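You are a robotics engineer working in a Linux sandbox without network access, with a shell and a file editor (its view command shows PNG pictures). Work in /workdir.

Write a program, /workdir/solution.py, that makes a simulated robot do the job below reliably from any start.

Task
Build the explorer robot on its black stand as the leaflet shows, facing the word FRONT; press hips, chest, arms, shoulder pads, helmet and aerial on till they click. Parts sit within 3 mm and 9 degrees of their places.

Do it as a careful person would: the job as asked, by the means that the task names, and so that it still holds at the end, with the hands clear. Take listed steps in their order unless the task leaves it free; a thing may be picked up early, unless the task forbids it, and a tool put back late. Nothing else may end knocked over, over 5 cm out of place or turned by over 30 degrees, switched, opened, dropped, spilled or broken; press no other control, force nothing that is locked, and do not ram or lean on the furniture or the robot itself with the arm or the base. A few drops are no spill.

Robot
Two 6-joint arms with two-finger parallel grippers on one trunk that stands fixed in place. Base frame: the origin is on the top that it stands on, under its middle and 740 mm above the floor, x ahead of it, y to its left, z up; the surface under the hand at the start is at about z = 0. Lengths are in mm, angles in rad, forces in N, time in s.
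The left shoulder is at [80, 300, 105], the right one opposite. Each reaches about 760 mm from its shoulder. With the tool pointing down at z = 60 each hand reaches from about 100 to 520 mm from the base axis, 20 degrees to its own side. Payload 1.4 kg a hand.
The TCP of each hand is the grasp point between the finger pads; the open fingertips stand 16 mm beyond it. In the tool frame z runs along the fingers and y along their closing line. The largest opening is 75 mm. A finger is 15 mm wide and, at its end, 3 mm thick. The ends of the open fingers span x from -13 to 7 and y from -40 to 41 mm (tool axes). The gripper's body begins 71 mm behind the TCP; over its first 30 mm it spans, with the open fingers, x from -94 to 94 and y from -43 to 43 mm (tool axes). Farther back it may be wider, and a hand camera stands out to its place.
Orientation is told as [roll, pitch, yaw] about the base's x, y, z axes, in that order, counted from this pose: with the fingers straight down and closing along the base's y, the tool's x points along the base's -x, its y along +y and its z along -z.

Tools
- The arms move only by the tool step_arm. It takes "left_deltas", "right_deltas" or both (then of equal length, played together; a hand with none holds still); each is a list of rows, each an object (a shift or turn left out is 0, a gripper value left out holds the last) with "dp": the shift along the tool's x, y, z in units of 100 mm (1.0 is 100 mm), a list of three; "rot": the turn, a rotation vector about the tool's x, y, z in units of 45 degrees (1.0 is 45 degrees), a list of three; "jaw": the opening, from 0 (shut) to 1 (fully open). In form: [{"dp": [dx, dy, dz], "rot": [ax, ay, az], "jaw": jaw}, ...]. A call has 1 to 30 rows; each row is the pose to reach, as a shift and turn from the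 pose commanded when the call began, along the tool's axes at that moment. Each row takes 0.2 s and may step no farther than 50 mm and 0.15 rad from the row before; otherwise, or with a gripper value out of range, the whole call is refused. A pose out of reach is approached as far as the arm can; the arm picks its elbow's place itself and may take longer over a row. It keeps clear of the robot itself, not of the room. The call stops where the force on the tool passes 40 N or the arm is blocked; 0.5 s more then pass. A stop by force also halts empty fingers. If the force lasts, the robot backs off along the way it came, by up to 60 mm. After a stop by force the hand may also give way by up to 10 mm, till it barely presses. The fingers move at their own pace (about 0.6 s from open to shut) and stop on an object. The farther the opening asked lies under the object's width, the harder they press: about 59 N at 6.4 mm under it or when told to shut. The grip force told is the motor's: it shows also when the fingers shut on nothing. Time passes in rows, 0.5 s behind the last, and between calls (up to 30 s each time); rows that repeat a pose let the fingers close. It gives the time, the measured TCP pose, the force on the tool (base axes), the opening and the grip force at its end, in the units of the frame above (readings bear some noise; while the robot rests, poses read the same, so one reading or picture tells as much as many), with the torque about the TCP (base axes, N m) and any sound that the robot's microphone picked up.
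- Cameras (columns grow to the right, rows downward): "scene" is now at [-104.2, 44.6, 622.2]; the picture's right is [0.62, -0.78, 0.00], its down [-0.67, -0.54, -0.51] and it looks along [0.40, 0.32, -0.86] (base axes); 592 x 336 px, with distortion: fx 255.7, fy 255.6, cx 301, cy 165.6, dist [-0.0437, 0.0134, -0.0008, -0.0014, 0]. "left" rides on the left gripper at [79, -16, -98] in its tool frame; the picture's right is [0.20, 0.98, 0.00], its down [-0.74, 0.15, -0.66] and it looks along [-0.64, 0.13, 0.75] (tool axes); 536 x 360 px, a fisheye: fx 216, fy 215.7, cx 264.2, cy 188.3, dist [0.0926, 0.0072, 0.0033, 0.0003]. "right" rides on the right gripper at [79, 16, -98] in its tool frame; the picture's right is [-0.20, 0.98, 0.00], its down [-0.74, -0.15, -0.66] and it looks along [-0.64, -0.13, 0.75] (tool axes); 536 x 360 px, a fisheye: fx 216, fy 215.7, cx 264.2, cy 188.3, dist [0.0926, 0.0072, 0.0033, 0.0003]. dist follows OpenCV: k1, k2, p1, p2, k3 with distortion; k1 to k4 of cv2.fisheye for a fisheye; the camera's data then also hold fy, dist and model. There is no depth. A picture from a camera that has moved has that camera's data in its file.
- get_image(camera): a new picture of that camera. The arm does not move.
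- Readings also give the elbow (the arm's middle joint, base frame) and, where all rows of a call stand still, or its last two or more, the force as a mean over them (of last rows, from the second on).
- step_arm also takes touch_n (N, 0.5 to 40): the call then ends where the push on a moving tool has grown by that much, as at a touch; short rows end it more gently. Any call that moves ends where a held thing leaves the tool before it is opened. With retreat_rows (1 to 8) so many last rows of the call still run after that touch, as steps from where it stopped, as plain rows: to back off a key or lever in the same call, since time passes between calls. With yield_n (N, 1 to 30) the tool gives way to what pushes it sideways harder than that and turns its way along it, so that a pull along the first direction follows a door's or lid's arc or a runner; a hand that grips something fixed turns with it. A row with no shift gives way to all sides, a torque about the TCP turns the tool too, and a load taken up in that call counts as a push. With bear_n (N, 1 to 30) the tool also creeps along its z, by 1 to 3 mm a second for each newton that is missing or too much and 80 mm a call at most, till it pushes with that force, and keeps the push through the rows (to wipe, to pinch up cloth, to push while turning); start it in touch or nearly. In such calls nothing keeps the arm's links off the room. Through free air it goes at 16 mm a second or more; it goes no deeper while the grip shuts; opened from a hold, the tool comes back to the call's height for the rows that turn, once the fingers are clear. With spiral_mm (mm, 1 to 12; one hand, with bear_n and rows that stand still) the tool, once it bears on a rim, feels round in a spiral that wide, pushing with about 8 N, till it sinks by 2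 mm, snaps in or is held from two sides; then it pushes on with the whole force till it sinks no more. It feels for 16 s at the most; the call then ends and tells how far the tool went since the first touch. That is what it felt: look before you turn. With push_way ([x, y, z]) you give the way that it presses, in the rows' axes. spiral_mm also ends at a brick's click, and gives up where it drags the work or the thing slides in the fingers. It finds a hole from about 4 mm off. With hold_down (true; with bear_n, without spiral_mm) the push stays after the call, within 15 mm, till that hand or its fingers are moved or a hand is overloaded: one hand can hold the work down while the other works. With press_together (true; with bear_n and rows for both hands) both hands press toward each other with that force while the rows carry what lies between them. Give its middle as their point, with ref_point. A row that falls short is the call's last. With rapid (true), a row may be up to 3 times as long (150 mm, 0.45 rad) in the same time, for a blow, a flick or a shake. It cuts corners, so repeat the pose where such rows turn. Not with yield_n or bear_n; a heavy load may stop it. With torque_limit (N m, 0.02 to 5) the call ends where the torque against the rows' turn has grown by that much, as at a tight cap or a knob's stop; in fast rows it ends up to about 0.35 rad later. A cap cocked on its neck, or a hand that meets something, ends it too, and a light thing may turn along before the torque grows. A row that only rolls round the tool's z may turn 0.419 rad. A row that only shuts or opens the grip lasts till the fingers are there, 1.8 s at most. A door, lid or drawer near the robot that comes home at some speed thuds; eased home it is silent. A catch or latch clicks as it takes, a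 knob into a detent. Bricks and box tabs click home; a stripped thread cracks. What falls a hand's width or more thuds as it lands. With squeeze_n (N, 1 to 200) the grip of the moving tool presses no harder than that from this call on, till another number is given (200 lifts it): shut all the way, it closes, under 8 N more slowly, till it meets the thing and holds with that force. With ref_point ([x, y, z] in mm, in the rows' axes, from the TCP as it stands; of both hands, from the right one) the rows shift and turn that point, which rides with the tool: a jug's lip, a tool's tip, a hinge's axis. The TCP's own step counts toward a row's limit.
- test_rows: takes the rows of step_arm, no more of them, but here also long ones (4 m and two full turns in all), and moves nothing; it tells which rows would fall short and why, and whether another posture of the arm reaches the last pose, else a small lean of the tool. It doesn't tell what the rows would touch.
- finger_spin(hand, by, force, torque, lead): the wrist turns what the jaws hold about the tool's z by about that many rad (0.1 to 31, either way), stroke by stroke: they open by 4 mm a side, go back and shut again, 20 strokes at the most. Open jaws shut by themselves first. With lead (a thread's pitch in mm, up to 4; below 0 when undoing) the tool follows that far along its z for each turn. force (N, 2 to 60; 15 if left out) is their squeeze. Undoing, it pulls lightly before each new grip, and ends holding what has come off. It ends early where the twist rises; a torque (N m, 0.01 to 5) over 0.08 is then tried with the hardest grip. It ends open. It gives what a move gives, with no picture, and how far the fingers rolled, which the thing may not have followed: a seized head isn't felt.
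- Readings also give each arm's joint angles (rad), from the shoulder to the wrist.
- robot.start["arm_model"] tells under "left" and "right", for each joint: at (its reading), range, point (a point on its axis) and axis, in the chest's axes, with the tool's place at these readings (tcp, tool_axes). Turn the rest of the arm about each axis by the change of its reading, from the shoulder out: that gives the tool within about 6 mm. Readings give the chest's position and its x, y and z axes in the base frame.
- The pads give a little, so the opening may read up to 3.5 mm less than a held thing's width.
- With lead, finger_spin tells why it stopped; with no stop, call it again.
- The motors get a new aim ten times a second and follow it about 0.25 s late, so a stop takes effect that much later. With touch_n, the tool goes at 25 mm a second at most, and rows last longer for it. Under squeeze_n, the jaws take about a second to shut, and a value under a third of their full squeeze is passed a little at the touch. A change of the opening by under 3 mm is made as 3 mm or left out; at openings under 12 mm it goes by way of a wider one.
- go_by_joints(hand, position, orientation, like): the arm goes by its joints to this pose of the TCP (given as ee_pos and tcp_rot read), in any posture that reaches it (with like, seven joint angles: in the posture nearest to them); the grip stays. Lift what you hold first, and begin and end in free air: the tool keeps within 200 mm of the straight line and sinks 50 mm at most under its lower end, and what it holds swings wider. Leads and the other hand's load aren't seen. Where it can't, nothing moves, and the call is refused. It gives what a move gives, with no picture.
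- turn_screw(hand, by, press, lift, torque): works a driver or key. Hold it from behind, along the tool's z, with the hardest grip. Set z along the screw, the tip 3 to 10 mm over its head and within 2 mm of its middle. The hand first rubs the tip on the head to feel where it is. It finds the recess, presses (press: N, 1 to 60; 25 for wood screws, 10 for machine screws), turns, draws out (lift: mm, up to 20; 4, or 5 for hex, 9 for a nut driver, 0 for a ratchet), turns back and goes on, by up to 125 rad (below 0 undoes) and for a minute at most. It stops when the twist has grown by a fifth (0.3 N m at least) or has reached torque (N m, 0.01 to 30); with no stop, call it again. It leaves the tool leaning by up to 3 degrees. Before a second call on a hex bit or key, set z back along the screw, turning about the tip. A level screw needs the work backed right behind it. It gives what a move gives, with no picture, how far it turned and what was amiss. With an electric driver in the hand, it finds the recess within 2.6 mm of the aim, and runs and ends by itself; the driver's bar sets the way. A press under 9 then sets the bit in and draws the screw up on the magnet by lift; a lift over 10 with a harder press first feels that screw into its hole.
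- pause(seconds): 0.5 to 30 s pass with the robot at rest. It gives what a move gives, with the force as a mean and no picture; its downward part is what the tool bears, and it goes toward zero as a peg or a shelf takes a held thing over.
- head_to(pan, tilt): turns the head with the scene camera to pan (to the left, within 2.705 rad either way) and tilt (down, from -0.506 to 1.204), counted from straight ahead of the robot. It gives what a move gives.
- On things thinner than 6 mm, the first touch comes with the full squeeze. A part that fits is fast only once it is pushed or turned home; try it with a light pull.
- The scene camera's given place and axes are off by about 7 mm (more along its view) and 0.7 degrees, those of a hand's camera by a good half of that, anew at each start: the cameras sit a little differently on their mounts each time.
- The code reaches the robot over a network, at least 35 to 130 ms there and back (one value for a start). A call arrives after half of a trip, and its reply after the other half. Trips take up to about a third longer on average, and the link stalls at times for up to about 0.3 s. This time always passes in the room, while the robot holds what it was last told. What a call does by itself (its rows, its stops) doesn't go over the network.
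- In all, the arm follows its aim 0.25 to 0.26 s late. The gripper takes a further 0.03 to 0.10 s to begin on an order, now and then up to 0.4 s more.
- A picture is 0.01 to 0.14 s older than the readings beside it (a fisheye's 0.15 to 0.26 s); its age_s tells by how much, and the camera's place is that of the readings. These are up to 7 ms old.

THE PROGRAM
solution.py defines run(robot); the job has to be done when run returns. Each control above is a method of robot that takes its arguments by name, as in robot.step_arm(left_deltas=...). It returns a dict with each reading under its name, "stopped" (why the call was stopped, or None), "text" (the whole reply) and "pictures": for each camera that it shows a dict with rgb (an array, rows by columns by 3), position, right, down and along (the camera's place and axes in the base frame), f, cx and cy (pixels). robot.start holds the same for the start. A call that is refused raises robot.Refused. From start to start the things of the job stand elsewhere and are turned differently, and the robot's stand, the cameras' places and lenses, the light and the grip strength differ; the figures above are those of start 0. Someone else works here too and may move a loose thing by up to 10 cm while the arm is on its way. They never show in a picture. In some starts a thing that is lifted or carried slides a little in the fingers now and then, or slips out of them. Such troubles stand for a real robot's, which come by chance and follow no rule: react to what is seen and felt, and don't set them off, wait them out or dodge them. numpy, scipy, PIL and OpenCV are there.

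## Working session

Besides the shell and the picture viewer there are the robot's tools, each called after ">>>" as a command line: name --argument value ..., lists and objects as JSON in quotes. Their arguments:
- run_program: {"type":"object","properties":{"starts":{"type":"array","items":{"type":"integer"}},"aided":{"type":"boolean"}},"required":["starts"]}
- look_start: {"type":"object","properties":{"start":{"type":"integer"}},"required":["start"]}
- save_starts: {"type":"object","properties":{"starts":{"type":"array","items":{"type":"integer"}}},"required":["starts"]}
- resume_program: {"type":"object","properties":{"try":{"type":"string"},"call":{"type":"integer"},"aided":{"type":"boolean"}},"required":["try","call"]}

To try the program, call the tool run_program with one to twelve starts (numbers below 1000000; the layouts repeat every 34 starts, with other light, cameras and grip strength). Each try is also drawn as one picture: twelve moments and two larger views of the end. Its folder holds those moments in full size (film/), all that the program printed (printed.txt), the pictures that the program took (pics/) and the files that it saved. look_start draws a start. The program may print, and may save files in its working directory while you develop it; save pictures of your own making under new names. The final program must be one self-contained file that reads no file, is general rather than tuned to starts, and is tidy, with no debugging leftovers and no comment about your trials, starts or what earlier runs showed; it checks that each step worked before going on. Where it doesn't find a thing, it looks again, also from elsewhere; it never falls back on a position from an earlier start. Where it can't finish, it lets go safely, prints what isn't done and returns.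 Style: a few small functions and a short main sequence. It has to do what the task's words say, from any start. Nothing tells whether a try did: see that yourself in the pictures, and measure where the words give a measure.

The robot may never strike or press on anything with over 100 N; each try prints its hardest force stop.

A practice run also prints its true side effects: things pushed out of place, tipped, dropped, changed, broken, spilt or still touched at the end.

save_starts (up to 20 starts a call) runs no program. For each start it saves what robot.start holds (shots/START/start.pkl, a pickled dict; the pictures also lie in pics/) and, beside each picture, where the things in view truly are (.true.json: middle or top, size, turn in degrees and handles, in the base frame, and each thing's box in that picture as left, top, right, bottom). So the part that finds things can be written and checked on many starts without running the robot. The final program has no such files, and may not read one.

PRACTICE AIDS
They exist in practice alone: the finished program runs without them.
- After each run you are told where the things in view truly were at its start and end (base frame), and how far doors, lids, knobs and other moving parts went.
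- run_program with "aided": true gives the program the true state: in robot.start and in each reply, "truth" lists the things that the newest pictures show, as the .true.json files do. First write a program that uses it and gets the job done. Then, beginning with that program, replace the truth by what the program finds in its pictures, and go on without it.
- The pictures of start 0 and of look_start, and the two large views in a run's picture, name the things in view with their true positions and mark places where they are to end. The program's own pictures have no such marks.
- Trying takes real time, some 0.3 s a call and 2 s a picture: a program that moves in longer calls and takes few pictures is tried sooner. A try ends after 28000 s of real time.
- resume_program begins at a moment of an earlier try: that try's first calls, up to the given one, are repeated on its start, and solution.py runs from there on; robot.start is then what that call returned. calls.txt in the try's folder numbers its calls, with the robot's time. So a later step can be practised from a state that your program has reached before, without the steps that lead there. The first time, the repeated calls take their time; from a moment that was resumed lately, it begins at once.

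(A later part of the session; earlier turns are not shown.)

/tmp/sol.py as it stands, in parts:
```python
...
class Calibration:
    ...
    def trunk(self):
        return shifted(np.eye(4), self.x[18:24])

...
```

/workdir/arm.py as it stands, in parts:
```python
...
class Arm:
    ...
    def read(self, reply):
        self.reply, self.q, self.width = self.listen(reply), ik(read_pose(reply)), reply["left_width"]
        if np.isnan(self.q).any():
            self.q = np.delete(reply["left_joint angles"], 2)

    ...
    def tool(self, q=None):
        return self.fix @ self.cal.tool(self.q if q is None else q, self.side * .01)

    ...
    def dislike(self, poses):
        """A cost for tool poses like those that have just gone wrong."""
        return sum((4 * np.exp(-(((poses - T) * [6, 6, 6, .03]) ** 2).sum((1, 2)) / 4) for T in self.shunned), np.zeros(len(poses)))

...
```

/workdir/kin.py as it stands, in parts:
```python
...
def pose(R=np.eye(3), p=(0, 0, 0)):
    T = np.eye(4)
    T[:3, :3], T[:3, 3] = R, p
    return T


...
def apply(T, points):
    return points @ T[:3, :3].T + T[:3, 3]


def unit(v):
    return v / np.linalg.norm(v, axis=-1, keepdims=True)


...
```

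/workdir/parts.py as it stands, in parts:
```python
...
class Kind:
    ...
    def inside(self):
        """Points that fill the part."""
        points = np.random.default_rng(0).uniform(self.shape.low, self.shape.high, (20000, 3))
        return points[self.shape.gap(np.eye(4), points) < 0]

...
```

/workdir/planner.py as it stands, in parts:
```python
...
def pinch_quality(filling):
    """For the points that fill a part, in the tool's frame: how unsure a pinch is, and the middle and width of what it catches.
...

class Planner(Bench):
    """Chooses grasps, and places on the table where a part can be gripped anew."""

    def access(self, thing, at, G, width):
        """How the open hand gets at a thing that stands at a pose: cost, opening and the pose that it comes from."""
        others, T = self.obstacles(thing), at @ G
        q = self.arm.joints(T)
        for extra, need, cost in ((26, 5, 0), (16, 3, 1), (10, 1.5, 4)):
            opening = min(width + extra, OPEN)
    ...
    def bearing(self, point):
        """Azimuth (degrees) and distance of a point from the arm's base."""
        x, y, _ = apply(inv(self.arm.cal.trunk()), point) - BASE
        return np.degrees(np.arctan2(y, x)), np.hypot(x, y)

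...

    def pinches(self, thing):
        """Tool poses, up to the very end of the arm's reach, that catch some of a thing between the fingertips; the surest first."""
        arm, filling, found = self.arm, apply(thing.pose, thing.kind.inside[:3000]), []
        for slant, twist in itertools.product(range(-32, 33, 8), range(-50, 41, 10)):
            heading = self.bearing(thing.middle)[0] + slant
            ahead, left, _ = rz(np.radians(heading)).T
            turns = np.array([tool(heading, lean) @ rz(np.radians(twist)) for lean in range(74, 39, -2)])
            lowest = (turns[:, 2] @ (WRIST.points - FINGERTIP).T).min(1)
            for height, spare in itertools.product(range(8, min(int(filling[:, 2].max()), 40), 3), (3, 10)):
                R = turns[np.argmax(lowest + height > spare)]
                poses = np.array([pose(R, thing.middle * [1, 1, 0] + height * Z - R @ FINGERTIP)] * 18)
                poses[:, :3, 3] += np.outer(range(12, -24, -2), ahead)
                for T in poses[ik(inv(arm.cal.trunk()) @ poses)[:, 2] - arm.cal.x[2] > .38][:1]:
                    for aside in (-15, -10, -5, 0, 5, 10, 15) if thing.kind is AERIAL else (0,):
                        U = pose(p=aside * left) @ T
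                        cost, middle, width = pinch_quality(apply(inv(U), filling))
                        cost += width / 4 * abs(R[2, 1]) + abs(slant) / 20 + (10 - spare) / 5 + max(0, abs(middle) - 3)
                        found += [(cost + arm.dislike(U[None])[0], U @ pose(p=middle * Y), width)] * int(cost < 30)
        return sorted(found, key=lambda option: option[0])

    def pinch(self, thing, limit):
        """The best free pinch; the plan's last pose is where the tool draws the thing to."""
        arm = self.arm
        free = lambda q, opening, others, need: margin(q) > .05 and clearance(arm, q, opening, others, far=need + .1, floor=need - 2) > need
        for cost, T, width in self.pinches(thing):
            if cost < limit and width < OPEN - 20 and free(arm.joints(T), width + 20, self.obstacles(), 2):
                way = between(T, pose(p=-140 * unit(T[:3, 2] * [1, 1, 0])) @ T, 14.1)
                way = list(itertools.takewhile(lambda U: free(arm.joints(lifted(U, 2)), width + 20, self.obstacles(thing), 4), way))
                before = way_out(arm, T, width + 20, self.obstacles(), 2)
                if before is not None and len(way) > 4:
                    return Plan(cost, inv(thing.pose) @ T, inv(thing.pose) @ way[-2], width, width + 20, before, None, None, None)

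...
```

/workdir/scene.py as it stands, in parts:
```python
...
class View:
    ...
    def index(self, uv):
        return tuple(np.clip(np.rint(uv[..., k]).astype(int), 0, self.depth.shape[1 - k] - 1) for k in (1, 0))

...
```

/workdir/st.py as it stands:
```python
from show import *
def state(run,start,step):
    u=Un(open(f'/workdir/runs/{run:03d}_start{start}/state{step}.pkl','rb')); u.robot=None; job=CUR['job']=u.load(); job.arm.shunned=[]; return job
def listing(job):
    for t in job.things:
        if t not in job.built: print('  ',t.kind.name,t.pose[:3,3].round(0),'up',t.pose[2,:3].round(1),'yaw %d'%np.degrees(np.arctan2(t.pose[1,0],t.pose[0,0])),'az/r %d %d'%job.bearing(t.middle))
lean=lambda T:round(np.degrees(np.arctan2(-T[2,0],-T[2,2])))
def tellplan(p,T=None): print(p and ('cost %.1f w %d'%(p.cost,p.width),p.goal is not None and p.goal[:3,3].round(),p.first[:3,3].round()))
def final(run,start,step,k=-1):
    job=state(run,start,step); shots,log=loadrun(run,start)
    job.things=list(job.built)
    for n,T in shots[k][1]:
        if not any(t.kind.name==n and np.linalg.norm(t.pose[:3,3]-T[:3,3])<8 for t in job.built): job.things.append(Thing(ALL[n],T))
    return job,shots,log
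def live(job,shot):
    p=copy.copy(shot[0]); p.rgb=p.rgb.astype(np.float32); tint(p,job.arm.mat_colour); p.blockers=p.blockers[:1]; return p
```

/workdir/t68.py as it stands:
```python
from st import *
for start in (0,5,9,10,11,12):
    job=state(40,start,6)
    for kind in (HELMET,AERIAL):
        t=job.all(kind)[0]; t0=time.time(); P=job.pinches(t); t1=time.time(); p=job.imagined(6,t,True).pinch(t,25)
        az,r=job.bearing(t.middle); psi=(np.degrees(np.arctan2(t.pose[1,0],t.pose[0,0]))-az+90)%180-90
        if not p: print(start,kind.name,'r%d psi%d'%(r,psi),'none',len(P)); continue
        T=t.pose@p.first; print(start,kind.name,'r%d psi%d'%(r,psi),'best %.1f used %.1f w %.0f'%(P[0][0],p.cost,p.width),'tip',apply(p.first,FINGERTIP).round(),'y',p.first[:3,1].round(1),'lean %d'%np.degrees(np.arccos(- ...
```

```bash
cd /workdir; cat scene.py fit.py shapes.py
```

```text
from parts import *


def pixels_over(pic, shape, T, most=np.inf):
    """The pixels (about most of them at the most) that a shape covers: place, distance, face, and the area that each stands for."""
    corners = pic.project(apply(T, shape.dots))
    low, high = np.maximum(corners.min(0), 0), np.minimum(corners.max(0), np.array(pic.rgb.shape[1::-1]) - 1)
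    step = max(1, np.sqrt(np.maximum(high - low, 0).prod() / most))
    uv = np.stack(np.meshgrid(*[np.arange(np.ceil(a), b, step) for a, b in zip(low, high)]), -1).reshape(-1, 2)
    reach, face = shape.cast(T, pic.pose[:3, 3], pic.rays(uv) @ pic.pose[:3, :3].T)
    hit = reach < np.inf
    return uv[hit], reach[hit], face[hit], step ** 2

class View:
    """A picture with what is known in it: for each pixel how far off the known thing is, and how well it or the table explains the tint."""

    def __init__(self, pic, known):
        self.pic = pic
        self.explained = np.maximum(likeness(pic.tints, MAT, 1), likeness(pic.tints, WOOD, 1))
        y, x = np.indices(self.explained.shape)
        self.depth = np.where(np.hypot(x - pic.centre[0], y - pic.centre[1]) > 1.2 * pic.focal[0], 0, 1e4).astype(np.float32)
        self.depth[[0, -1]] = self.depth[:, [0, -1]] = 0
        for shape, T in [*pic.blockers, *known]:
            self.cover(shape, T)

    def cover(self, shape, T):
        uv, reach, face, _ = pixels_over(self.pic, shape, T)
        x, y = uv.astype(int).T
        front = reach < self.depth[y, x]
        x, y, face = x[front], y[front], face[front]
        self.explained[y, x] = likeness(self.pic.tints[y, x], shape.paint[face], shape.planes[face, :3] @ T[2, :3])
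        depth = np.full_like(self.depth, 1e4)
        depth[y, x] = reach[front]
        self.depth = np.minimum(self.depth, cv2.erode(depth, np.ones((5, 5), np.uint8)))

    def index(self, uv):
        return tuple(np.clip(np.rint(uv[..., k]).astype(int), 0, self.depth.shape[1 - k] - 1) for k in (1, 0))

    def sees(self, points):
        """Whether nothing known hides the points, and their pixels."""
        at = self.index(self.pic.project(points))
        return self.depth[at] > np.linalg.norm(points - self.pic.pose[:3, 3], axis=-1), at

    def gain(self, shape, T, shifts=np.zeros((1, 3)), most=300):
        """For each shift of a shape: how many pixels' worth it explains that nothing else does, and how many of its pixels show."""
        uv, reach, face, area = pixels_over(self.pic, shape, T, most)
        middle = apply(T, shape.middle)
        at = self.index(uv + (self.pic.project(middle + shifts) - self.pic.project(middle))[:, None])
        shown = (self.depth[at] > reach) * area
        like = likeness(self.pic.tints[at], shape.paint[face], shape.planes[face, :3] @ T[2, :3])
        return np.array([(shown * (like - self.explained[at])).sum(1), shown.sum(1)])

def slid(shape, T, views, span, steps=6, most=300):
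    """The level shift of T, within span, that explains the views best: gain and pose."""
    shifts = np.array([(x, y, 0) for x in range(-steps, steps + 1) for y in range(-steps, steps + 1)]) * span / steps
    gain = sum(view.gain(shape, T, shifts, most)[0] for view in views)
    return gain.max(), pose(p=shifts[gain.argmax()]) @ T

def spun(T, angle, pivot):
    return moved(T, np.r_[0, 0, 0, 0, 0, angle], pivot)

def match(kinds, place, views, known, span, fallen):
    """The thing of one of these kinds that best explains the views about a place, and how well its pixels and edges agree."""
    rough = []
    for kind in kinds:
        for rest, _ in kind.rests if fallen else [(np.eye(4), 1)]:
            foot = apply(rest, kind.shape.dots)
            foot = foot[foot[:, 2] < 10].mean(0) * [1, 1, 0]
            tries = [slid(kind.shape, pose(rz(yaw), place * [1, 1, 0]) @ pose(p=-foot) @ rest, views[:4], span, 5, 200)
                     for yaw in np.radians(np.arange(0, 360 / (kind.turns if rest[2, 2] > .99 else 1), 18))]
            rough += [(gain, T, kind) for k, (gain, T) in enumerate(tries) if gain >= max(tries[k - 1][0], tries[k + 1 - len(tries)][0])]
    rough.sort(key=lambda option: -option[0])
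    likely = [Thing(kind, T) for gain, T, kind in rough if gain > .7 * rough[0][0] > 0]
    likely = [t for t in likely if t.upright][:3 if fallen else 5] + [t for t in likely if not t.upright][:5]
    if not likely:
        return None, 0
    thing = max(likely, key=lambda t: settle(t, views, known, span / 4)[0] * (1.15 if t.upright else 1))
    return thing, settle_any_way(thing, views, known, 3)

def settle_any_way(thing, views, known, span):
    """Like settle, but also tries the quarter turns that would make the thing look different. Gives how well the best agrees."""
    count = 4 // min(thing.kind.turns, 4) if thing.upright else 1
    twins = [Thing(thing.kind, thing.pose @ pose(rz(k * np.pi / 2))) for k in range(count)]
    fits = np.array([settle(twin, views, known, span) for twin in twins])
    best = (fits[:, 0] * np.r_[1.02, np.ones(count - 1)]).argmax()
    thing.pose = twins[best].pose
    return fits[best, 1]

def settle(thing, views, known, span):
    """Fits a thing that stands about where it is thought to. Gives its gain, and how well its pixels and edges agree."""
    shape, pics = thing.shape, [view.pic for view in views]
    T = max([slid(shape, spun(thing.pose, a, thing.middle), views, span, 4) for a in (-.14, 0, .14)], key=lambda r: r[0])[1]
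    others = in_the_way(known, shape, T, pics)
    thing.pose, share, _ = refine(shape, search(shape, T, pics, LEVEL, (4, 4, .2), others, steps=4), pics, thing.freedom, others)
    gain, area = sum(view.gain(shape, thing.pose, most=1500)[:, 0] for view in views)
    return gain * (share + .3), gain / (area + 1) * share

def in_the_way(known, shape, T, pics):
    """Those of the known shapes that may hide this one in the pictures."""
    way = np.vstack([np.linspace(pic.pose[:3, 3], apply(T, shape.middle), 20) for pic in pics])
    return [(other, U) for other, U in known if other is not BODY and other.gap(U, way).min() < shape.radius]

class Scene:
    """Finds things in a set of posed pictures, one after the other, at the spots where no picture shows the table."""
    CELL = 3.0

    def __init__(self, pics, known):
        self.known = list(known)
        self.views = [View(pic, known) for pic in pics]
        x, y = np.meshgrid(np.arange(0, 860, self.CELL), np.arange(-210, 860, self.CELL))
        self.cells = np.dstack([x, y, np.full_like(x, 6)])

    def add(self, thing):
        self.known.append((thing.shape, thing.pose))
        for view in self.views:
            view.cover(thing.shape, thing.pose)
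        return thing

    def unexplained(self):
        """For each cell, how sure the pictures are that something unknown stands there."""
        sights = [(view, *view.sees(self.cells)) for view in self.views]
        filled = np.min([np.where(shown, 1 - view.explained[at], 1) for view, shown, at in sights], 0)
        return filled * (sum(shown for _, shown, _ in sights) > (len(sights) > 3))

    def spots(self, size, count):
        """The middles of unexplained patches of about this size, the clearest first."""
        known, untried = None, np.hypot(*(self.cells[..., :2] - [60, 300]).T).T < 800
        for _ in range(count):
            if known != len(self.known):
                known, filled = len(self.known), self.unexplained()
                clear = cv2.GaussianBlur(filled, (0, 0), size / 5 / self.CELL) - 1.5 * cv2.GaussianBlur(filled, (0, 0), (size + 25) / self.CELL)
            if (clear * untried).max() < .15:
                return
            place = self.cells.reshape(-1, 3)[(clear * untried).argmax()]
            yield place
            if known == len(self.known):
                untried &= np.linalg.norm(self.cells - place, axis=-1) > 25

    def views_of(self, place):
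        around = place + np.array([[0, 0, 0], [12, 0, 10], [-12, 0, 10], [0, 12, 10], [0, -12, 10]])
        worth = [view.sees(around)[0].mean() ** 2 / np.linalg.norm(view.pic.pose[:3, 3] - place) for view in self.views]
        return [self.views[k] for k in np.argsort(worth)[:-7:-1] if worth[k] > 0]

    def confirms(self, thing, things):
        """Whether the thing still stands about where it did; its pose is measured anew."""
        twin, views = Thing(thing.kind, thing.pose), self.views_of(thing.middle)
        others = [(t.shape, t.pose) for t in things if t is not thing]
        quality = settle(twin, views, others, 5)[1] if views else 1
        if DEBUG: print('    confirm', thing.kind.name, round(quality, 3))
        if quality > .07:
            thing.pose = twin.pose
        return quality > .07

    def find(self, kinds, size=22, tries=60, fallen=False):
        """Looks for one thing for each kind in the list; gives those that it finds."""
        missing, found, doubtful = list(kinds), [], []
        for place in self.spots(size, tries if kinds else 0):
            views = self.views_of(place)
            tints = np.vstack([view.pic.tints[view.sees(place + [[0, 0, 0], [0, 0, 8]])[1]] for view in views])[:, None]
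            likely = [kind for kind in dict.fromkeys(missing) if likeness(tints, kind.paints).max(1).mean() > .2]
            thing, quality = match(likely, place, views, self.known, size, fallen)
            if DEBUG: print('   ', place[:2], len(views), len(likely), thing and thing.kind.name, round(quality, 3))
            if quality > .09:
                missing.remove(thing.kind); found.append(self.add(thing))
            elif quality > .05:
                doubtful.append((thing, views))
            if not missing:
                return found
        for thing, views in doubtful:
            if thing.kind in missing and len(views) > min(2, len(self.views) - 1) and settle(thing, views, self.known, 4)[1] > .065:
                missing.remove(thing.kind); found.append(self.add(thing))
        return found

    def find_among(self, kind, poses):
        """Looks for a thing that can only have about one of these poses."""
        views = self.views_of(np.mean([apply(T, kind.shape.middle) for T in poses], 0))
        thing = Thing(kind, max(poses, key=lambda T: slid(kind.shape, T, views, 2, 1, 600)[0]) if views else None)
        quality = settle(thing, views, self.known, 1)[1] if views else 0
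        if DEBUG: print('   ', kind.name, round(quality, 3))
        return [self.add(thing)] if quality > .06 else []

    def find_leaflet(self, stand):
        """The leaflet stands behind the stand: its foot is the straight edge of a wide unexplained patch."""
        filled = self.unexplained().astype(np.float32)
        inside = [(x, -84, 0) for x in range(-200, 201, 20)]
        outside = [(x, -108, 0) for x in range(-220, 221, 20)] + [(x, y, 0) for x in (-228, 228) for y in (-92, -86)] * 2
        shifts = np.array([(x, y, 0) for x in range(-200, 201, 6) for y in range(140, 380, 5)])
        best = []
        for turn_by in np.radians(range(-16, 17, 2)):
            at = lambda points: apply(stand.pose, shifts[:, None] + np.array(points) @ rz(turn_by).T)[..., :2]
            level = lambda points: sample(filled, (at(points) - self.cells[0, 0, :2]) / self.CELL).mean(1)
            score = level(inside) - level(outside)
            best.append((score.max(), turn_by, tuple(shifts[score.argmax()])))
        score, turn_by, shift = max(best)
        pics, T = [view.pic for view in self.views], stand.pose @ pose(rz(turn_by), shift)
        for span in (24, 8):
            T = search(LEAFLET.shape, T, pics, LEVEL @ np.kron(np.eye(2), T[:3, :3].T), (span, span / 2, span / 600), [(stand.shape, stand.pose)])
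        T, share, _ = refine(LEAFLET.shape, T, pics, STANDING, [(stand.shape, stand.pose)])
        if DEBUG: print('leaflet', score, share)
        return [self.add(Thing(LEAFLET, T))] if score > .5 else []
DEBUG = False
from shapes import *

class Outline:
    """Points on the edges of a shape that a picture can show, each with the paints expected on its two sides."""

    def __init__(self, shape, T, pic, others=(), spacing=3.0):
        eye = pic.pose[:3, 3]; self.pic = pic; shape = pic.own or shape
        facing = shape.planes @ (inv(T) @ pic.pose[:, 3]) > 0
        a, b, f, g = shape.edges.T
        sharp = np.einsum("ij,ij->i", shape.planes[f, :3], shape.planes[g, :3]) < .9
        a, b, f, g = shape.edges[(facing[f] != facing[g]) | (facing[f] & sharp)].T
        corners = pic.project(apply(T, shape.points))
        count = np.minimum(np.linalg.norm(corners[a] - corners[b], axis=1) / spacing + .65, 60).astype(int)
        part = (np.arange(count.sum()) - np.repeat(np.cumsum(count) - count, count) + .5) / np.repeat(count, count)
        a, b, f = (np.repeat(v, count) for v in (a, b, f))
        P = apply(T, shape.points[a] + (shape.points[b] - shape.points[a]) * part[:, None])
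        along = unit(shape.points[b] - shape.points[a]) @ T[:3, :3].T
        ray, far = unit(P - eye), np.linalg.norm(P - eye, axis=1)
        side = unit(np.cross(ray, along) + 1e-9)
        rays = unit(np.vstack([ray - side * .002, ray + side * .002]))
        reach, face = shape.cast(T, eye, rays)
        paint, own = np.where(reach < np.inf, shape.paint[face], ANY), reach < np.inf
        for other, U in [*others, *pic.blockers]:
            d, k = other.cast(U, eye, rays)
            paint, own, reach = np.where(d < reach, other.paint[k], paint), own & (reach <= d), np.minimum(d, reach)
        reach, face, paint, own = (v.reshape(2, -1) for v in (reach, face, paint, own))
        mine = own & (shape.solid[face] == shape.solid[f])
        seen = mine.any(0) & (mine | (reach > far * .985)).all(0)
        flush = own.all(0) & (paint[0] == paint[1]) & ((shape.planes[face[0], :3] * shape.planes[face[1], :3]).sum(1) > .9)
        uv = pic.project(P)
        keep = seen & ~flush & pic.shows(uv)
        self.points, self.uv, self.paint, self.source = P[keep], uv[keep], paint[:, keep], (a[keep], b[keep], part[keep])
        step = pic.project(P + along * .1)[keep] - self.uv
        across = pic.project(P + side * .1)[keep] - self.uv
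        self.normal = unit(step[:, ::-1] * [1, -1] + 1e-12)
        gain = (across * self.normal).sum(1) * 10
        self.normal *= np.sign(gain)[:, None]
        self.slope = side[keep] * np.abs(gain)[:, None]
        self.weight = np.where(self.paint[0] == self.paint[1], .3, 1.0)

    def motion(self, pivot):
        """Pixels that each edge point moves across its edge for a shift, and a turn about pivot, of the shape."""
        return np.hstack([self.slope, np.cross(self.points - pivot, self.slope)])

    def profile(self, reach):
        """How well the picture shows each edge, and how steeply its colour changes, at half-pixel steps across it."""
        n = int(2 * reach); s = np.arange(-n - 5, n + 6) / 2
        uv = self.uv[:, None] + self.normal[:, None] * s[:, None]
        along = self.normal[:, None, ::-1] * [1, -1]
        c = sum(sample(self.pic.rgb, uv + k * along) for k in (-1, 0, 1)) / 3
        cut = lambda v, k: v[:, 5 + k:v.shape[1] - 5 + k]
        level = np.sqrt(cut(c, 0).sum(-1) + 30) * .8
        fine, wide = (np.linalg.norm(cut(c, k) - cut(c, -k), axis=-1) / level for k in (2, 5))
        peak = cut(np.pad(fine, ((0, 0), (5, 5)), "edge"), -2) + cut(np.pad(fine, ((0, 0), (5, 5)), "edge"), 2)
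        strong = np.minimum(fine, wide) * np.clip(2 * fine / (peak + 1e-3), 0, 1.5) ** 2
        score = strong / (strong + 1.5)
        if self.pic.tints is not None:
            tints = sample(self.pic.tints, uv)
            for k, way in ((0, -4), (1, 4)):
                mine, facing = self.paint[k, :, None], self.paint[1 - k, :, None]
                like = likeness(cut(tints, way), np.where(mine == ANY, facing, mine))
                score *= np.where(mine == ANY, 1 - .5 * like * (facing != ANY), np.minimum(.15 + 1.4 * like, 1))
        return score, fine * level

    def misses(self, reach):
        """Pixels from each edge point to the edge that the picture shows, and how far that can be trusted."""
        score, fine = self.profile(reach + .5)
        s = (np.arange(fine.shape[1]) - fine.shape[1] // 2) / 2
        l, m, r = fine[:, :-2], fine[:, 1:-1], fine[:, 2:]
        value = score[:, 1:-1] * (m >= l) * (m > r)
        i, k = np.arange(len(m)), (value / (1 + (s[1:-1] / reach) ** 2)).argmax(1)
        l, m, r = l[i, k], m[i, k], r[i, k]
        return s[1:-1][k] + np.clip((r - l) / (2 * m - l - r + 1e-6), -1, 1) / 4, value[i, k] * self.weight

def search(shape, T, pics, axes, spans, others=(), pivot=None, steps=7):
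    """The best pose on a lattice about T; axes are the six-vectors of shift and turn along which it spans."""
    pivot = apply(T, shape.middle) if pivot is None else pivot
    lattice = np.stack(np.meshgrid(*[np.linspace(-s, s, 2 * steps + 1) for s in spans]), -1).reshape(-1, len(spans)) @ axes
    total = np.zeros(len(lattice))
    for pic in pics:
        line = Outline(shape, T, pic, others, 4.0)
        if len(line.uv):
            offset = np.rint(2 * line.motion(pivot) @ lattice.T).astype(int)
            n = min(np.abs(offset).max() + 1, 120)
            score = line.profile(n / 2)[0]
            width = int(n / steps / 2) * 2 + 1
            score = cv2.blur(cv2.dilate(score, np.ones((1, width), np.uint8)), (width, 1))
            total += line.weight @ np.take_along_axis(score, np.clip(offset, -n, n) + n, 1)
    return moved(T, lattice[total.argmax()], pivot)

def refine(shape, T, pics, info, others=(), about=np.zeros(3), reaches=(3, 2, 1.5, 1.5)):
    """Fits the edges; info (6 by 6) ties the shape's point about, and its axes, to where they are.

    Gives the pose, the share of edges found and their number."""
    anchor = T @ pose(p=about)
    for reach in reaches:
        pivot = apply(T, about); J, e, w, full = [np.zeros((0, 6))], [[]], [[]], [[]]
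        for pic in pics:
            line = Outline(shape, T, pic, others)
            if len(line.uv):
                miss, trust = line.misses(reach)
                J.append(line.motion(pivot)); e.append(miss); w.append(trust); full.append(line.weight)
        J, e, w, full = (np.concatenate(v) for v in (J, e, w, full))
        d, off = np.zeros(6), difference(anchor, T @ pose(p=about))
        for scale in (reach / 2, reach / 3, reach / 3):
            W = w / (1 + ((e - J @ d) / scale) ** 2) ** 2
            d = np.linalg.solve(J.T * W @ J + info, J.T * W @ e + info @ off)
        T = moved(T, d, pivot)
    return T, float(W.sum() / (full.sum() + 3)), float(full.sum())

LEVEL = np.eye(6)[[0, 1, 5]]
STANDING = np.diag([1e-2, 1e-2, 1e4, 1e7, 1e7, 3.0])
LEANING = np.diag([1e-2, 1e-2, 3, 300, 300, 3.0])
from calib import *

# Each paint's tint on an upright face (log red/green, log blue/green, log brightness, all against the mat's colour)
# and how far hue and brightness stray from that.
TINTS = {"white": (0, -.03, .3, .07, .4), "grey": (-.04, -.02, -.15, .07, .35), "black": (-.03, .02, -.85, .08, .35),
         "purple": (.44, .7, -.2, .2, .6), "orange": (.52, -.58, -.25, .17, .6), "blue": (-.68, .19, -.3, .16, .6),
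         "yellow": (.14, -.92, 0, .18, .6), "green": (-.27, -.56, -.25, .13, .6), "mat": (-.32, -.09, -.7, .07, .5),
         "wood": (.13, -.22, -.05, .055, .6), "visor": (-.5, .2, -.6, .3, .5), "hole": (0, 0, -1.3, .3, .6), "any": (0, 0, 0, 9, 9)}
PAINTS, PALETTE = list(TINTS), np.float32(list(TINTS.values()))
MAT, WOOD, HOLE, ANY = (PAINTS.index(name) for name in ("mat", "wood", "hole", "any"))

def likeness(tints, paint, rise=None):
    """From 0 to 1, how like a paint the tints are; rise is the upward part of the face's normal, if that is known."""
    p = PALETTE[paint]
    shade = tints[..., 2] - p[..., 2] - .55 * (.5 if rise is None else rise)
    d = ((tints[..., 0] - p[..., 0]) ** 2 + (tints[..., 1] - p[..., 1]) ** 2) / p[..., 3] ** 2
    return (1 + (d + (shade / p[..., 4]) ** 2 * (.3 if rise is None else 1)) / 6) ** -2

def tint(pic, mat_colour):
    logs = np.log(cv2.GaussianBlur(pic.rgb, (0, 0), .7) / mat_colour * [.7, 1, .9] + .08)
    red, blue = logs[..., 0] - logs[..., 1], logs[..., 2] - logs[..., 1]
    red = np.where(pic.rgb[..., 0] > 245, np.maximum(red, np.minimum(-.6 * blue, .13)), red)
    pic.tints = np.dstack([red, blue, logs.mean(-1)]).astype(np.float32)

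def ring(z, wx, wy, c=0.0, x=0.0, y=0.0):
    """Corners of a level rectangle, cut off by c."""
    a, b = wx / 2, wy / 2
    return [(x + i * u, y + j * v, z) for u, v in ([(a - c, b), (a, b - c)] if c else [(a, b)]) for i in (-1, 1) for j in (-1, 1)]

def disc(z, d, x=0.0, y=0.0):
    return [(x + d / 2 * np.cos(a), y + d / 2 * np.sin(a), z) for a in np.arange(16) * np.pi / 8]

def block(z0, z1, *size, **at):
    return ring(z0, *size, **at) + ring(z1, *size, **at)

def rod(z0, z1, d, **at):
    return disc(z0, d, **at) + disc(z1, d, **at)

def peg(z0, z1, w, tip, **at):
    return block(z0, z1 - tip, w, w, **at) + ring(z1, w - 2 * tip * .6, w - 2 * tip * .6, **at)

class Shape:
    """A union of painted convex solids."""

    def __init__(self, *solids):
        self.solids = solids
        self.points = np.vstack([p for _, p in solids]).astype(float)
        planes, first, paint, edges, start = [], [], [], [], 0
        for name, points in solids:
            hull = ConvexHull(points)
            alike = (np.abs(hull.equations[:, None] - hull.equations) < [.02, .02, .02, .3]).all(-1)
            faces, face = np.unique(alike.argmax(1), return_inverse=True)
            for i, corners in enumerate(hull.simplices):
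                for k, j in enumerate(hull.neighbors[i]):
                    if face[i] < face[j]:
                        edges.append([*np.delete(corners, k) + start, face[i] + len(planes), face[j] + len(planes)])
            first.append(len(planes)); planes += list(hull.equations[faces]); paint += [PAINTS.index(name)] * len(faces)
            start += len(points)
        self.planes, self.first, self.paint, self.edges = map(np.array, (planes, first, paint, edges))
        self.solid = np.searchsorted(self.first, np.arange(len(planes)), "right") - 1
        self.low, self.high = self.points.min(0), self.points.max(0)
        ends = self.points[self.edges[:, :2]]
        dots = np.vstack([np.linspace(a, b, int(np.linalg.norm(b - a) / 7) + 2) for a, b in ends])
        self.dots = dots[np.unique(np.rint(dots / 3), axis=0, return_index=True)[1]]
        self.middle, self.radius = (self.low + self.high) / 2, np.linalg.norm(self.high - self.low) / 2

    def cast(self, T, origin, rays):
        """Distance along each ray to the shape standing at T (inf for a miss), and the face that it meets."""
        o, r = (origin - T[:3, 3]) @ T[:3, :3], rays @ T[:3, :3]
        reach, face = np.full(len(r), np.inf), np.zeros(len(r), int)
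        v = self.middle - o
        near = np.nonzero(v @ v - np.maximum(r @ v, 0) ** 2 < self.radius ** 2)[0]
        if len(near):
            slope = (r[near] @ self.planes[:, :3].T).astype(np.float32) + np.float32(1e-9)
            t = -(self.planes[:, :3] @ o + self.planes[:, 3]).astype(np.float32) / slope
            enter = np.where(slope < 0, t, -np.inf)
            a = np.maximum.reduceat(enter, self.first, 1)
            a[(a > np.minimum.reduceat(np.where(slope > 0, t, np.inf), self.first, 1)) | (a < 0)] = np.inf
            reach[near] = a.min(1)
            face[near] = np.where(self.solid == a.argmin(1)[:, None], enter, -np.inf).argmax(1)
        return reach, face

    def gap(self, T, points):
        """How far points lie outside the shape (at least); below zero inside."""
        local = (points - T[:3, 3]) @ T[:3, :3]
        return np.maximum.reduceat(local @ self.planes[:, :3].T + self.planes[:, 3], self.first, -1).min(-1)

FINGER = [(14.7, -3.8, 6.3, .1, 2.6), (8.7, -11, 6.1, .3, 3.8), (-6.3, -23.3, 6, .6, 5.9), (-23.3, -33.7, 8.6, .5, 9.1),
          (-46.3, -51, 9.4, 1.1, 17.4), (-63, -56, 11, 1, 24)]

FINGERTIP = np.array([1, 0, 14.7])

def finger_solids(width, count):
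    cuts = [[[(x, s * (width / 2 + gap + t), z) for x in (a, b) for t in (0, thick)] for z, a, b, gap, thick in FINGER] for s in (-1, 1)]
    return [("any", c[k] + c[k + 1]) for c in cuts for k in range(count)]

@lru_cache(100)
def gripper(width):
    """The fingers at an opening, and the body behind them, in the tool frame."""
    return Shape(*finger_solids(width, 5), ("any", block(-100, -63, 106, max(86, width + 50), x=-41)))

LENS = pose(np.array([[.203, -.738, -.643], [.979, .153, .133], [0, -.657, .754]]), (79, -16, -98))
WRIST = Shape(("any", apply(LENS, np.array(block(-24, 3, 24, 24)))), ("any", block(-135, -100, 76, 30, x=34, y=-16)),
              ("any", rod(-200, -100, 78, x=-44)))
BODY = Shape(("any", rod(0, 60, 132, x=60, y=300)), ("any", rod(60, 165, 148, x=60, y=300)),
              ("any", block(0, 4, 76, 216, x=50, y=300)), ("any", rod(0, 600, 120, x=-12, y=-8)))
```

```bash
cd /workdir; cat kin.py | sed -n 1,140p; cat ed.py; cat exp.py
```

```text
import copy
import itertools
from collections import namedtuple
from contextlib import suppress
from functools import cached_property, lru_cache

import cv2
import numpy as np
from scipy.spatial import ConvexHull
from scipy.spatial.transform import Rotation as Rot

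# ---------------------------------------------------------------- poses and the left arm's kinematics

X, Y, Z = np.eye(3)
DOWN = np.diag([-1.0, 1.0, -1.0])
BASE, HAND = np.array([60.0, 300, 105]), np.array([-44, 0, -166.25])
SWEEP = np.array([500, 500, 400, 250, 200, 120])  # about how far the hand moves for a radian of each joint
LIMITS = np.array([[-2.583, 3.019], [-1.536, 2.059], [0.035, 3.054], [-1.536, 1.536], [0.035, 3.107], [-2.059, 2.059]])


def rx(a):
    c, s = np.cos(a), np.sin(a)
    return np.array([[1, 0, 0], [0, c, -s], [0, s, c]])


def ry(a):
    c, s = np.cos(a), np.sin(a)
    return np.array([[c, 0, s], [0, 1, 0], [-s, 0, c]])


def rz(a):
    c, s = np.cos(a), np.sin(a)
    return np.array([[c, -s, 0], [s, c, 0], [0, 0, 1]])


def pose(R=np.eye(3), p=(0, 0, 0)):
    T = np.eye(4)
    T[:3, :3], T[:3, 3] = R, p
    return T


def inv(T):
    return pose(T[:3, :3].T, -T[:3, :3].T @ T[:3, 3])


def apply(T, points):
    return points @ T[:3, :3].T + T[:3, 3]


def unit(v):
    return v / np.linalg.norm(v, axis=-1, keepdims=True)


def turn(w):
    return Rot.from_rotvec(w).as_matrix()


def rotvec(T):
    return Rot.from_matrix(T[:3, :3]).as_rotvec()


def difference(A, B):
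    """The shift and the rotation vector that lead from pose B to pose A."""
    return np.r_[A[:3, 3] - B[:3, 3], rotvec(A[:3, :3] @ B[:3, :3].T)]


def shifted(T, d):
    return pose(turn(d[3:]) @ T[:3, :3], T[:3, 3] + d[:3])


def moved(T, d, pivot):
    return pose(p=pivot + d[:3]) @ pose(turn(d[3:])) @ pose(p=-pivot) @ T


def lifted(T, height):
    return pose(p=(0, 0, height)) @ T


def tool(yaw, lean, roll=0):
    """The tool's axes when it heads towards yaw and leans outward from pointing down (degrees)."""
    return rz(np.radians(yaw)) @ ry(-np.radians(lean)) @ rx(np.radians(roll)) @ DOWN


def chain(q):
    """The tool's pose, and a point and the axis of each joint."""
    A = rz(-q[0])
    shoulder = BASE + A @ [20, 0, 0]
    elbow = shoulder + A @ ry(q[1]) @ [0, 0, 264]
    wrist = elbow + A @ ry(q[1] + q[2] - np.pi / 2) @ [245, 0, 60]
    B = A @ ry(q[1] + q[2] + q[3] - np.pi)
    knuckle = wrist + B @ [0, 0, -74]
    C = B @ rx(q[4] - np.pi / 2) @ rz(q[5])
    return (pose(C @ DOWN, knuckle + C @ HAND), np.array([BASE, shoulder, elbow, wrist, knuckle, knuckle]),
            np.array([-Z, A[:, 1], A[:, 1], A[:, 1], B[:, 0], C[:, 2]]))


def fk(q):
    return chain(q)[0]


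def jac(q, point=np.zeros(3)):
    """How a point of the tool shifts, and the tool turns, with each joint."""
    T, points, axes = chain(q)
    return np.vstack([np.cross(axes, apply(T, point) - points).T, axes.T])


def links(q):
    """Middles and radii of balls that hold the elbow, the forearm and the wrist motors."""
    _, points, axes = chain(q)
    forearm = points[3] - np.outer(np.linspace(0, 245, 9), rz(-q[0]) @ ry(q[1] + q[2] - np.pi / 2) @ X)
    return np.vstack([forearm, points[2], points[4], points[4] + 58 * axes[4]]), np.array([42, 40, 38, 38, 38, 40, 45, 55, 58, 58, 42, 42])


def weight_lever(q):
    """The lever of the hand's weight about each joint."""
    return -jac(q, np.array([-40, 0, -110]))[2]


def ik(T):
    """Joint angles for a tool pose, or for a list of them; not a number where it is out of reach."""
    C = T[..., :3, :3] @ DOWN
    x, y, z = (T[..., :3, 3] - C @ HAND - BASE).T
    yaw, rows = np.arctan2(y, x), np.moveaxis(C, (-2, -1), (0, 1))
    ahead, side = np.cos(yaw) * rows[0] + np.sin(yaw) * rows[1], np.cos(yaw) * rows[1] - np.sin(yaw) * rows[0]
    pitch, forearm = np.arctan2(ahead[2], rows[2, 2]), np.hypot(245, 60)
    out, up = np.hypot(x, y) + 74 * np.sin(pitch) - 20, z + 74 * np.cos(pitch)
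    with np.errstate(invalid="ignore"):
        bend = np.arccos((out ** 2 + up ** 2 - 264 ** 2 - forearm ** 2) / (2 * 264 * forearm))
    shoulder = np.arctan2(out, up) - np.arctan2(forearm * np.sin(bend), 264 + forearm * np.cos(bend))
    elbow = bend + np.arctan2(60, 245)
    return np.array([-yaw, shoulder, elbow, pitch + np.pi - shoulder - elbow, np.arccos(np.clip(side[2], -1, 1)), np.arctan2(side[0], side[1])]).T


def margin(q):
    """How far the joints keep from their stops; below zero where they cannot take these angles."""
    return np.fmax(np.minimum(q - LIMITS[:, 0], LIMITS[:, 1] - q).min(-1), -1)


def read_pose(reply):
    return pose(Rot.from_euler("xyz", reply["left_tcp_rot"]).as_matrix() @ DOWN, reply["left_ee_pos"])
def sub(path, old, new, count=1):
    s=open(path).read()
    assert s.count(old)>=1, (path, old[:60], 'not found')
    assert count!=1 or s.count(old)==1, (path, old[:60], s.count(old))
    open(path,'w').write(s.replace(old,new))
from devrun import *
def tell(job,tag,names=('hip','arm')):
    r=job.arm.reply; log=job.arm.robot.log; heard=' '.join(x[2].get('heard') or '' for x in log[CUR.get('told',0):]).split(); CUR['told']=len(log)
    F=np.array(r['left_wrist_force'])@rz(np.radians(-135)); Tq=np.array(r['left_ft_torque'])@rz(np.radians(-135))
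    print(tag,'F',np.round(F,0),'T%.2f,%.2f'%tuple(Tq[:2]),'z%.1f'%r['left_ee_pos'][2],' '.join(heard).upper(),' '.join('%s[%d %d]t%d'%(t['name'].split()[-1][0],*t['foot_top_z'],t['tilt']) for t in r.get('truth',[]) if any(k in t['name'] for k in names) and t['foot_top_z'][0]>50))
def begin(robot,run,step,call,opening):
    job=resume(robot,run,step,call); arm=job.arm; arm.snaps=arm.pops=0; arm.shunned=[]; arm.read(robot.start); arm.opening=opening; arm.take_over(); arm.snaps=arm.pops=0
    return job,arm
FX=rz(np.radians(-135))@X
FY=np.cross(Z,FX)
def wrench(arm,base,point,F,M):
    R=arm.cal.trunk()[:3,:3]
    arm.send([base+jac(arm.q,point).T@np.r_[F@R,M@R]/STIFFNESS]*2)
```

```bash
cd /workdir; python3 - <<'E'
import re
s=open('planner.py').read()
a=s.index('    def pinches(self, thing):'); b=s.index('    def pinch(self, thing, limit):')
s=s[:a]+'''    def pinches(self, thing):
        """Tool poses, up to the very end of the arm's reach, that catch some of a thing between the fingertips; the surest first."""
        arm, filling, found = self.arm, apply(thing.pose, thing.kind.inside[:3000]), []
        for slant, twist in itertools.product(range(-32, 33, 8), range(-50, 41, 10)):
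            heading = self.bearing(thing.middle)[0] + slant
            turns = np.array([tool(heading, lean) @ rz(np.radians(twist)) for lean in range(74, 39, -2)])
            lowest = (turns[:, 2] @ (WRIST.points - FINGERTIP).T).min(1)
            for height, spare in itertools.product(range(5, min(int(filling[:, 2].max()) + 6, 44), 3), (3, 10)):
                tip = thing.middle * [1, 1, 0] + height * Z
                for _ in range(3):
                    T = farthest(arm, turns[np.argmax(lowest + tip[2] > spare)], tip)
                    cost, middle, width = pinch_quality(apply(inv(T), filling))
                    tip = apply(T, FINGERTIP + middle * Y)
                    if abs(middle) < 2:
                        low = tip[2] - (width / 2 + 12) * abs(T[2, 1])
                        cost += width / 4 * abs(T[2, 1]) + abs(slant) / 20 + (10 - spare) / 5 + max(0, 9 - low) + arm.dislike(T[None])[0]
                        found += [(cost, T, width)] * int(cost < 30 and low > 5)
                        break
        return sorted(found, key=lambda option: option[0])

'''+s[b:]
s=s.replace('''class Planner(Bench):''','''def farthest(arm, R, tip):
    """The tool with these axes and its fingertips a little beyond a point, or as near to it as the arm reaches."""
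    poses = np.array([pose(R, tip - R @ FINGERTIP)] * 24)
    ahead = unit(R[:, 2] * [1, 1, 0])
    poses[:, :3, 3] += np.outer(range(12, -36, -2), ahead)
    reached = ik(inv(arm.cal.trunk()) @ poses)[:, 2] - arm.cal.x[2] > .38
    return poses[np.argmax(reached) if reached.any() else -1]

class Planner(Bench):''')
open('planner.py','w').write(s)
E
python3 t68.py
```

```text
0 helmet r724 psi6 best 6.4 used 6.4 w 32 tip [-11.  -5.  21.] y [ 0.3 -0.9 -0.4] lean 61 q3 0.44 0.8s 1.0s
0 aerial r700 psi37 best 4.5 used 5.7 w 6 tip [-22.   9.  17.] y [-0.4 -0.7 -0.6] lean 63 q3 0.54 0.8s 0.9s
5 helmet r689 psi74 best 0.7 used 0.7 w 33 tip [-1.  5. 17.] y [-1.  -0.1 -0. ] lean 52 q3 0.46 1.2s 1.3s
5 aerial r708 psi-10 best 4.7 used 4.7 w 5 tip [12.  0. 17.] y [ 0.1 -1.  -0.1] lean 52 q3 0.42 0.7s 0.7s
9 helmet r744 psi47 best 10.9 used 10.9 w 27 tip [-15.  -1.  28.] y [-0.3 -0.7 -0.6] lean 67 q3 0.43 0.8s 0.8s
9 aerial r707 psi67 best 2.7 used 4.2 w 5 tip [-23.   9.  17.] y [-0.7 -0.6 -0.4] lean 59 q3 0.39 0.7s 0.8s
10 helmet r647 psi51 best 0.1 used 0.1 w 34 tip [-8.  8. 20.] y [-0.8 -0.6 -0. ] lean 52 q3 0.99 1.4s 1.4s
10 aerial r734 psi37 best 11.6 used 12.8 w 7 tip [10.  1. 22.] y [ 0.  -0.9 -0.4] lean 62 q3 0.45 0.5s 0.6s
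11 helmet r618 psi78 best 0.7 used 0.7 w 32 tip [-1. 11. 14.] y [-1.  -0.1 -0. ] lean 49 q3 1.17 1.5s 1.5s
11 aerial r741 psi15 best 5.2 used 5.2 w 6 tip [14. -1. 18.] y [ 0.4 -0.7 -0.6] lean 59 q3 0.44 0.4s 0.3s
12 helmet r697 psi43 best 2.3 used 2.3 w 30 tip [-12.   5.  22.] y [-0.5 -0.8 -0.3] lean 55 q3 0.39 0.8s 1.2s
12 aerial r694 psi71 best 2.7 used 8.4 w 5 tip [-16.   6.  16.] y [-0.8 -0.2 -0.6] lean 63 q3 0.44 0.9s 1.1s
```

```bash
cd /workdir; for s in 0 5 9 10 11 12; do echo == $s; grep -E "^[0-9]+ [a-z]|press|^step" runs/040_start$s/printed.txt | grep -B1 -E "press|^step" | grep -v '^--' | cut -c1-170; done | head -150
```

```text
== 0
0 boot (call 26) wall 157 cpu 48
step 1: the boot or a part near it is not where it was
6 hips (call 163) wall 416 cpu 110
  press 38 [  6.68  -0.68 -11.31] [ 5.2  0.5 27.8] 1 0 rot [-0.98 -1.83 -0.52]
7 waist (call 253) wall 612 cpu 164
step 8: the helmet or a part near it is not where it was
8 chest (call 353) wall 849 cpu 247
  press 38 [  7.96  -2.01 -11.33] [ 3.  -0.1 29.1] 2 0 rot [-0.94 -2.36 -0.46]
9 right arm (call 386) wall 907 cpu 251
  press 26 [ 7.01  0.36 -6.3 ] [10.1  7.8 19.1] 3 0 rot [-0.27 -1.55 -0.63]
10 left arm (call 413) wall 952 cpu 255
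  press 14 [-1.95 -1.64 -2.03] [ 1.9 -0.7 10.7] 4 1 rot [ 0.2  -0.26  0.64]
11 shoulder pad (call 449) wall 1025 cpu 269
  press 24 [ 7.78  0.68 -7.39] [ 8.5  5.2 17.7] 6 2 rot [ 0.21 -1.74 -0.12]
12 shoulder pad (call 475) wall 1085 cpu 275
  press 42 [  0.32  -1.86 -11.06] [-3.9 -5.2 30.5] 6 2 rot [-1.16 -1.11 -0.  ]
step 13: the shoulder pad is not home
  press 42 [  0.88  -0.11 -11.88] [-3.2 -3.5 30.8] 6 2 rot [-1.   -1.93  0.59]
step 13: the shoulder pad is not home
  press 42 [  1.02  -1.92 -10.86] [-2.8 -3.9 30.6] 6 2 rot [-1.05 -1.26 -0.08]
step 13: the shoulder pad is not home
step 13: stopped in row 2 (left hand): the arm was blocked; the commanded pose is now the measured one
  press 42 [  1.93  -0.84 -12.02] [-3.3 -4.5 31.4] 6 2 rot [-1.57 -2.17  0.55]
step 13: the shoulder pad is not home
  press 42 [  0.68  -0.79 -11.42] [-4.9 -3.8 30.6] 6 2 rot [-1.6  -1.7   0.62]
step 13: the shoulder pad is not home
step 13: the shoulder pad cannot be brought to its place
step 13: the shoulder pad cannot be brought to its place
step 13: the shoulder pad cannot be brought to its place
step 13: the shoulder pad cannot be brought to its place
== 5
6 hips (call 133) wall 346 cpu 79
  press 38 [ 4.08 -2.26 -7.19] [ 0.8  0.6 30. ] 1 0 rot [-0.32 -1.22 -0.03]
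8 chest (call 171) wall 440 cpu 103
  press 38 [ 7.61 -2.62 -7.72] [-0.4  0.9 31.1] 2 0 rot [-0.78 -1.73 -0.5 ]
9 right arm (call 203) wall 515 cpu 116
step 10: stopped in row 9 (left hand): the arm was blocked; the commanded pose is now the measured one
step 10: the helmet is not where it was
  press 24 [ 5.72 -1.35 -4.33] [ 7.9  5.8 18.6] 3 0 rot [-0.15 -0.94 -0.15]
10 left arm (call 389) wall 938 cpu 248
  press 24 [ 0.84 -1.9  -1.65] [-6.8 -5.3 19.5] 4 0 rot [ 0.66 -0.57  0.39]
11 shoulder pad (call 434) wall 1020 cpu 259
  press 24 [ 3.64 -2.54 -4.43] [ 7.3  8.2 18.3] 5 0 rot [-0.03 -0.85  0.19]
12 shoulder pad (call 460) wall 1065 cpu 263
step 13: a pose was out of reach
  press 22 [-0.52 -1.1  -1.11] [-7.  -5.2 18. ] 6 0 rot [0.68 0.05 0.4 ]
13 backpack (call 532) wall 1210 cpu 300
step 14: the backpack is not home
14 tank (call 582) wall 1296 cpu 319
step 15: the backpack is not where it was
15 tank (call 706) wall 1553 cpu 351
step 16: the backpack is not where it was
step 16: there is no place for the tank
step 16: there is no place for the tank
step 16: there is no place for the tank
step 16: there is no place for the tank
step 16: there is no place for the tank
step 16: there is no place for the tank
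step 16: there is no place for the tank
step 16: there is no place for the tank
step 16: there is no place for the tank
== 9
6 hips (call 134) wall 359 cpu 90
step 7: the chest has shifted in the hand
step 7: the hips or a part near it is not where it was
  press 38 [  4.18  -4.59 -10.42] [ 1.9 -0.7 26.6] 1 0 rot [-1.4  -0.87 -0.2 ]
8 chest (call 291) wall 716 cpu 193
  press 38 [  8.38  -2.08 -10.46] [ 2.6  0.4 28.7] 2 0 rot [-1.06 -2.37 -0.45]
9 right arm (call 331) wall 787 cpu 204
  press 29 [ 7.06 -0.86 -7.26] [ 7.4  6.8 20.1] 3 0 rot [-0.35 -1.89 -0.66]
10 left arm (call 358) wall 834 cpu 211
  press 29 [ 0.97 -4.04 -8.63] [-3.7 -5.9 20. ] 4 1 rot [-1.12 -1.    0.21]
11 shoulder pad (call 400) wall 921 cpu 225
  press 26 [ 6.74 -0.41 -7.08] [ 7.7  6.5 19.7] 6 1 rot [-0.19 -1.73 -0.69]
12 shoulder pad (call 427) wall 978 cpu 231
  press 24 [-1.03 -2.29 -3.01] [-4.  -7.3 19.8] 7 1 rot [-0.21 -0.12  0.29]
16 helmet (call 526) wall 1231 cpu 281
  press 26 [ 3.31 -3.65 -6.54] [ 2.6 -0.6 19.4] 8 1 rot [-1.01 -0.89  0.15]
17 aerial (call 550) wall 1287 cpu 287
step 18: the aerial cannot be brought to its place
step 18: the aerial cannot be brought to its place
step 18: the aerial cannot be brought to its place
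step 18: the aerial cannot be brought to its place
step 18: the aerial cannot be brought to its place
step 18: the aerial cannot be brought to its place
step 18: the aerial cannot be brought to its place
step 18: the aerial cannot be brought to its place
step 18: the aerial cannot be brought to its place
step 18: the aerial cannot be brought to its place
== 10
5 thigh (call 128) wall 349 cpu 89
step 6: the thigh or a part near it is not where it was
6 hips (call 178) wall 440 cpu 114
  press 38 [ 3.96 -3.71 -9.34] [ 4.  -1.  28.3] 1 0 rot [-1.34 -0.9  -0.12]
8 chest (call 308) wall 747 cpu 191
  press 38 [  6.72  -2.65 -10.02] [ 2.2  0.5 27.3] 2 0 rot [-1.05 -1.7  -0.18]
9 right arm (call 341) wall 807 cpu 196
step 10: there is no way to grip the right arm
  press 26 [ 6.35 -1.9  -6.03] [ 8.7  6.9 19.2] 3 0 rot [-0.46 -1.01 -0.77]
10 left arm (call 413) wall 933 cpu 224
  press 29 [-1.6  -4.36 -8.71] [-3.4 -5.  19.9] 4 1 rot [-1.1  -0.63  0.54]
11 shoulder pad (call 456) wall 1007 cpu 235
  press 29 [ 7.35 -1.68 -7.22] [ 7.2  5.7 22.4] 5 1 rot [-0.66 -1.66 -0.32]
12 shoulder pad (call 485) wall 1064 cpu 240
step 13: no free way
  press 24 [-2.41 -2.35 -2.51] [-4.3 -6.5 18.3] 6 1 rot [-0.1   0.5   0.61]
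15 tank (call 609) wall 1312 cpu 286
step 16: the backpack is not where it was
step 16: no free way
step 16: no free way
step 16: no free way
step 16: no free way
step 16: no free way
step 16: no free way
step 16: no free way
step 16: no free way
step 16: no free way
== 11
6 hips (call 133) wall 349 cpu 85
  press 38 [ 3.79 -3.56 -9.78] [ 1.6 -0.1 28.8] 1 0 rot [-1.34 -1.06 -0.06]
8 chest (call 231) wall 521 cpu 115
step 9: a pose was out of reach
  press 38 [ 5.97 -2.89 -8.81] [ 2.   1.  29.1] 2 0 rot [-1.34 -1.63 -0.23]
9 right arm (call 295) wall 637 cpu 136
  press 24 [ 6.39 -1.49 -4.71] [10.3  5.4 16.6] 3 0 rot [-0.68 -1.21 -1.  ]
10 left arm (call 332) wall 714 cpu 142
  press 26 [-2.13 -3.48 -4.68] [-3.3 -4.7 19.7] 4 0 rot [-0.49  0.11  0.79]
11 shoulder pad (call 374) wall 790 cpu 153
  press 24 [ 6.16 -2.3  -5.95] [ 8.5  6.2 19.6] 5 0 rot [-0.47 -1.38 -0.2 ]
12 shoulder pad (call 400) wall 832 cpu 157
  press 24 [-1.52 -2.06 -2.01] [-5.5 -8.  18.9] 6 0 rot [0.07 0.3  0.43]
16 helmet (call 497) wall 1009 cpu 184
  press 26 [ 1.26 -3.75 -7.7 ] [ 0.5 -0.8 19.6] 7 0 rot [-1.3  -0.17  0.19]
17 aerial (call 522) wall 1048 cpu 188
  press 22 [ 1.97 -2.19 -3.39] [ 2.3  0.4 17. ] 8 0 rot [-0.55 -0.48  0.06]
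== 12
4 thigh (call 100) wall 294 cpu 76
step 5: the thigh or a part near it is not where it was
6 hips (call 166) wall 417 cpu 108
step 7: the helmet is out of reach
step 7: the grip on the hips is wrong
step 7: the grip on the hips is wrong
step 7: the grip on the hips is wrong
step 7: a pose was out of reach
  press 38 [  8.43  -1.9  -14.03] [ 5.2 -0.2 27.2] 1 0 rot [-1.38 -2.34 -1.14]
8 chest (call 354) wall 896 cpu 273
  press 38 [  7.73  -1.9  -13.55] [ 5.5  0.  28.6] 2 0 rot [-1.19 -2.34 -0.43]
9 right arm (call 376) wall 946 cpu 287
step 10: stopped in row 3 (left hand): the arm was blocked; the commanded pose is now the measured one
```

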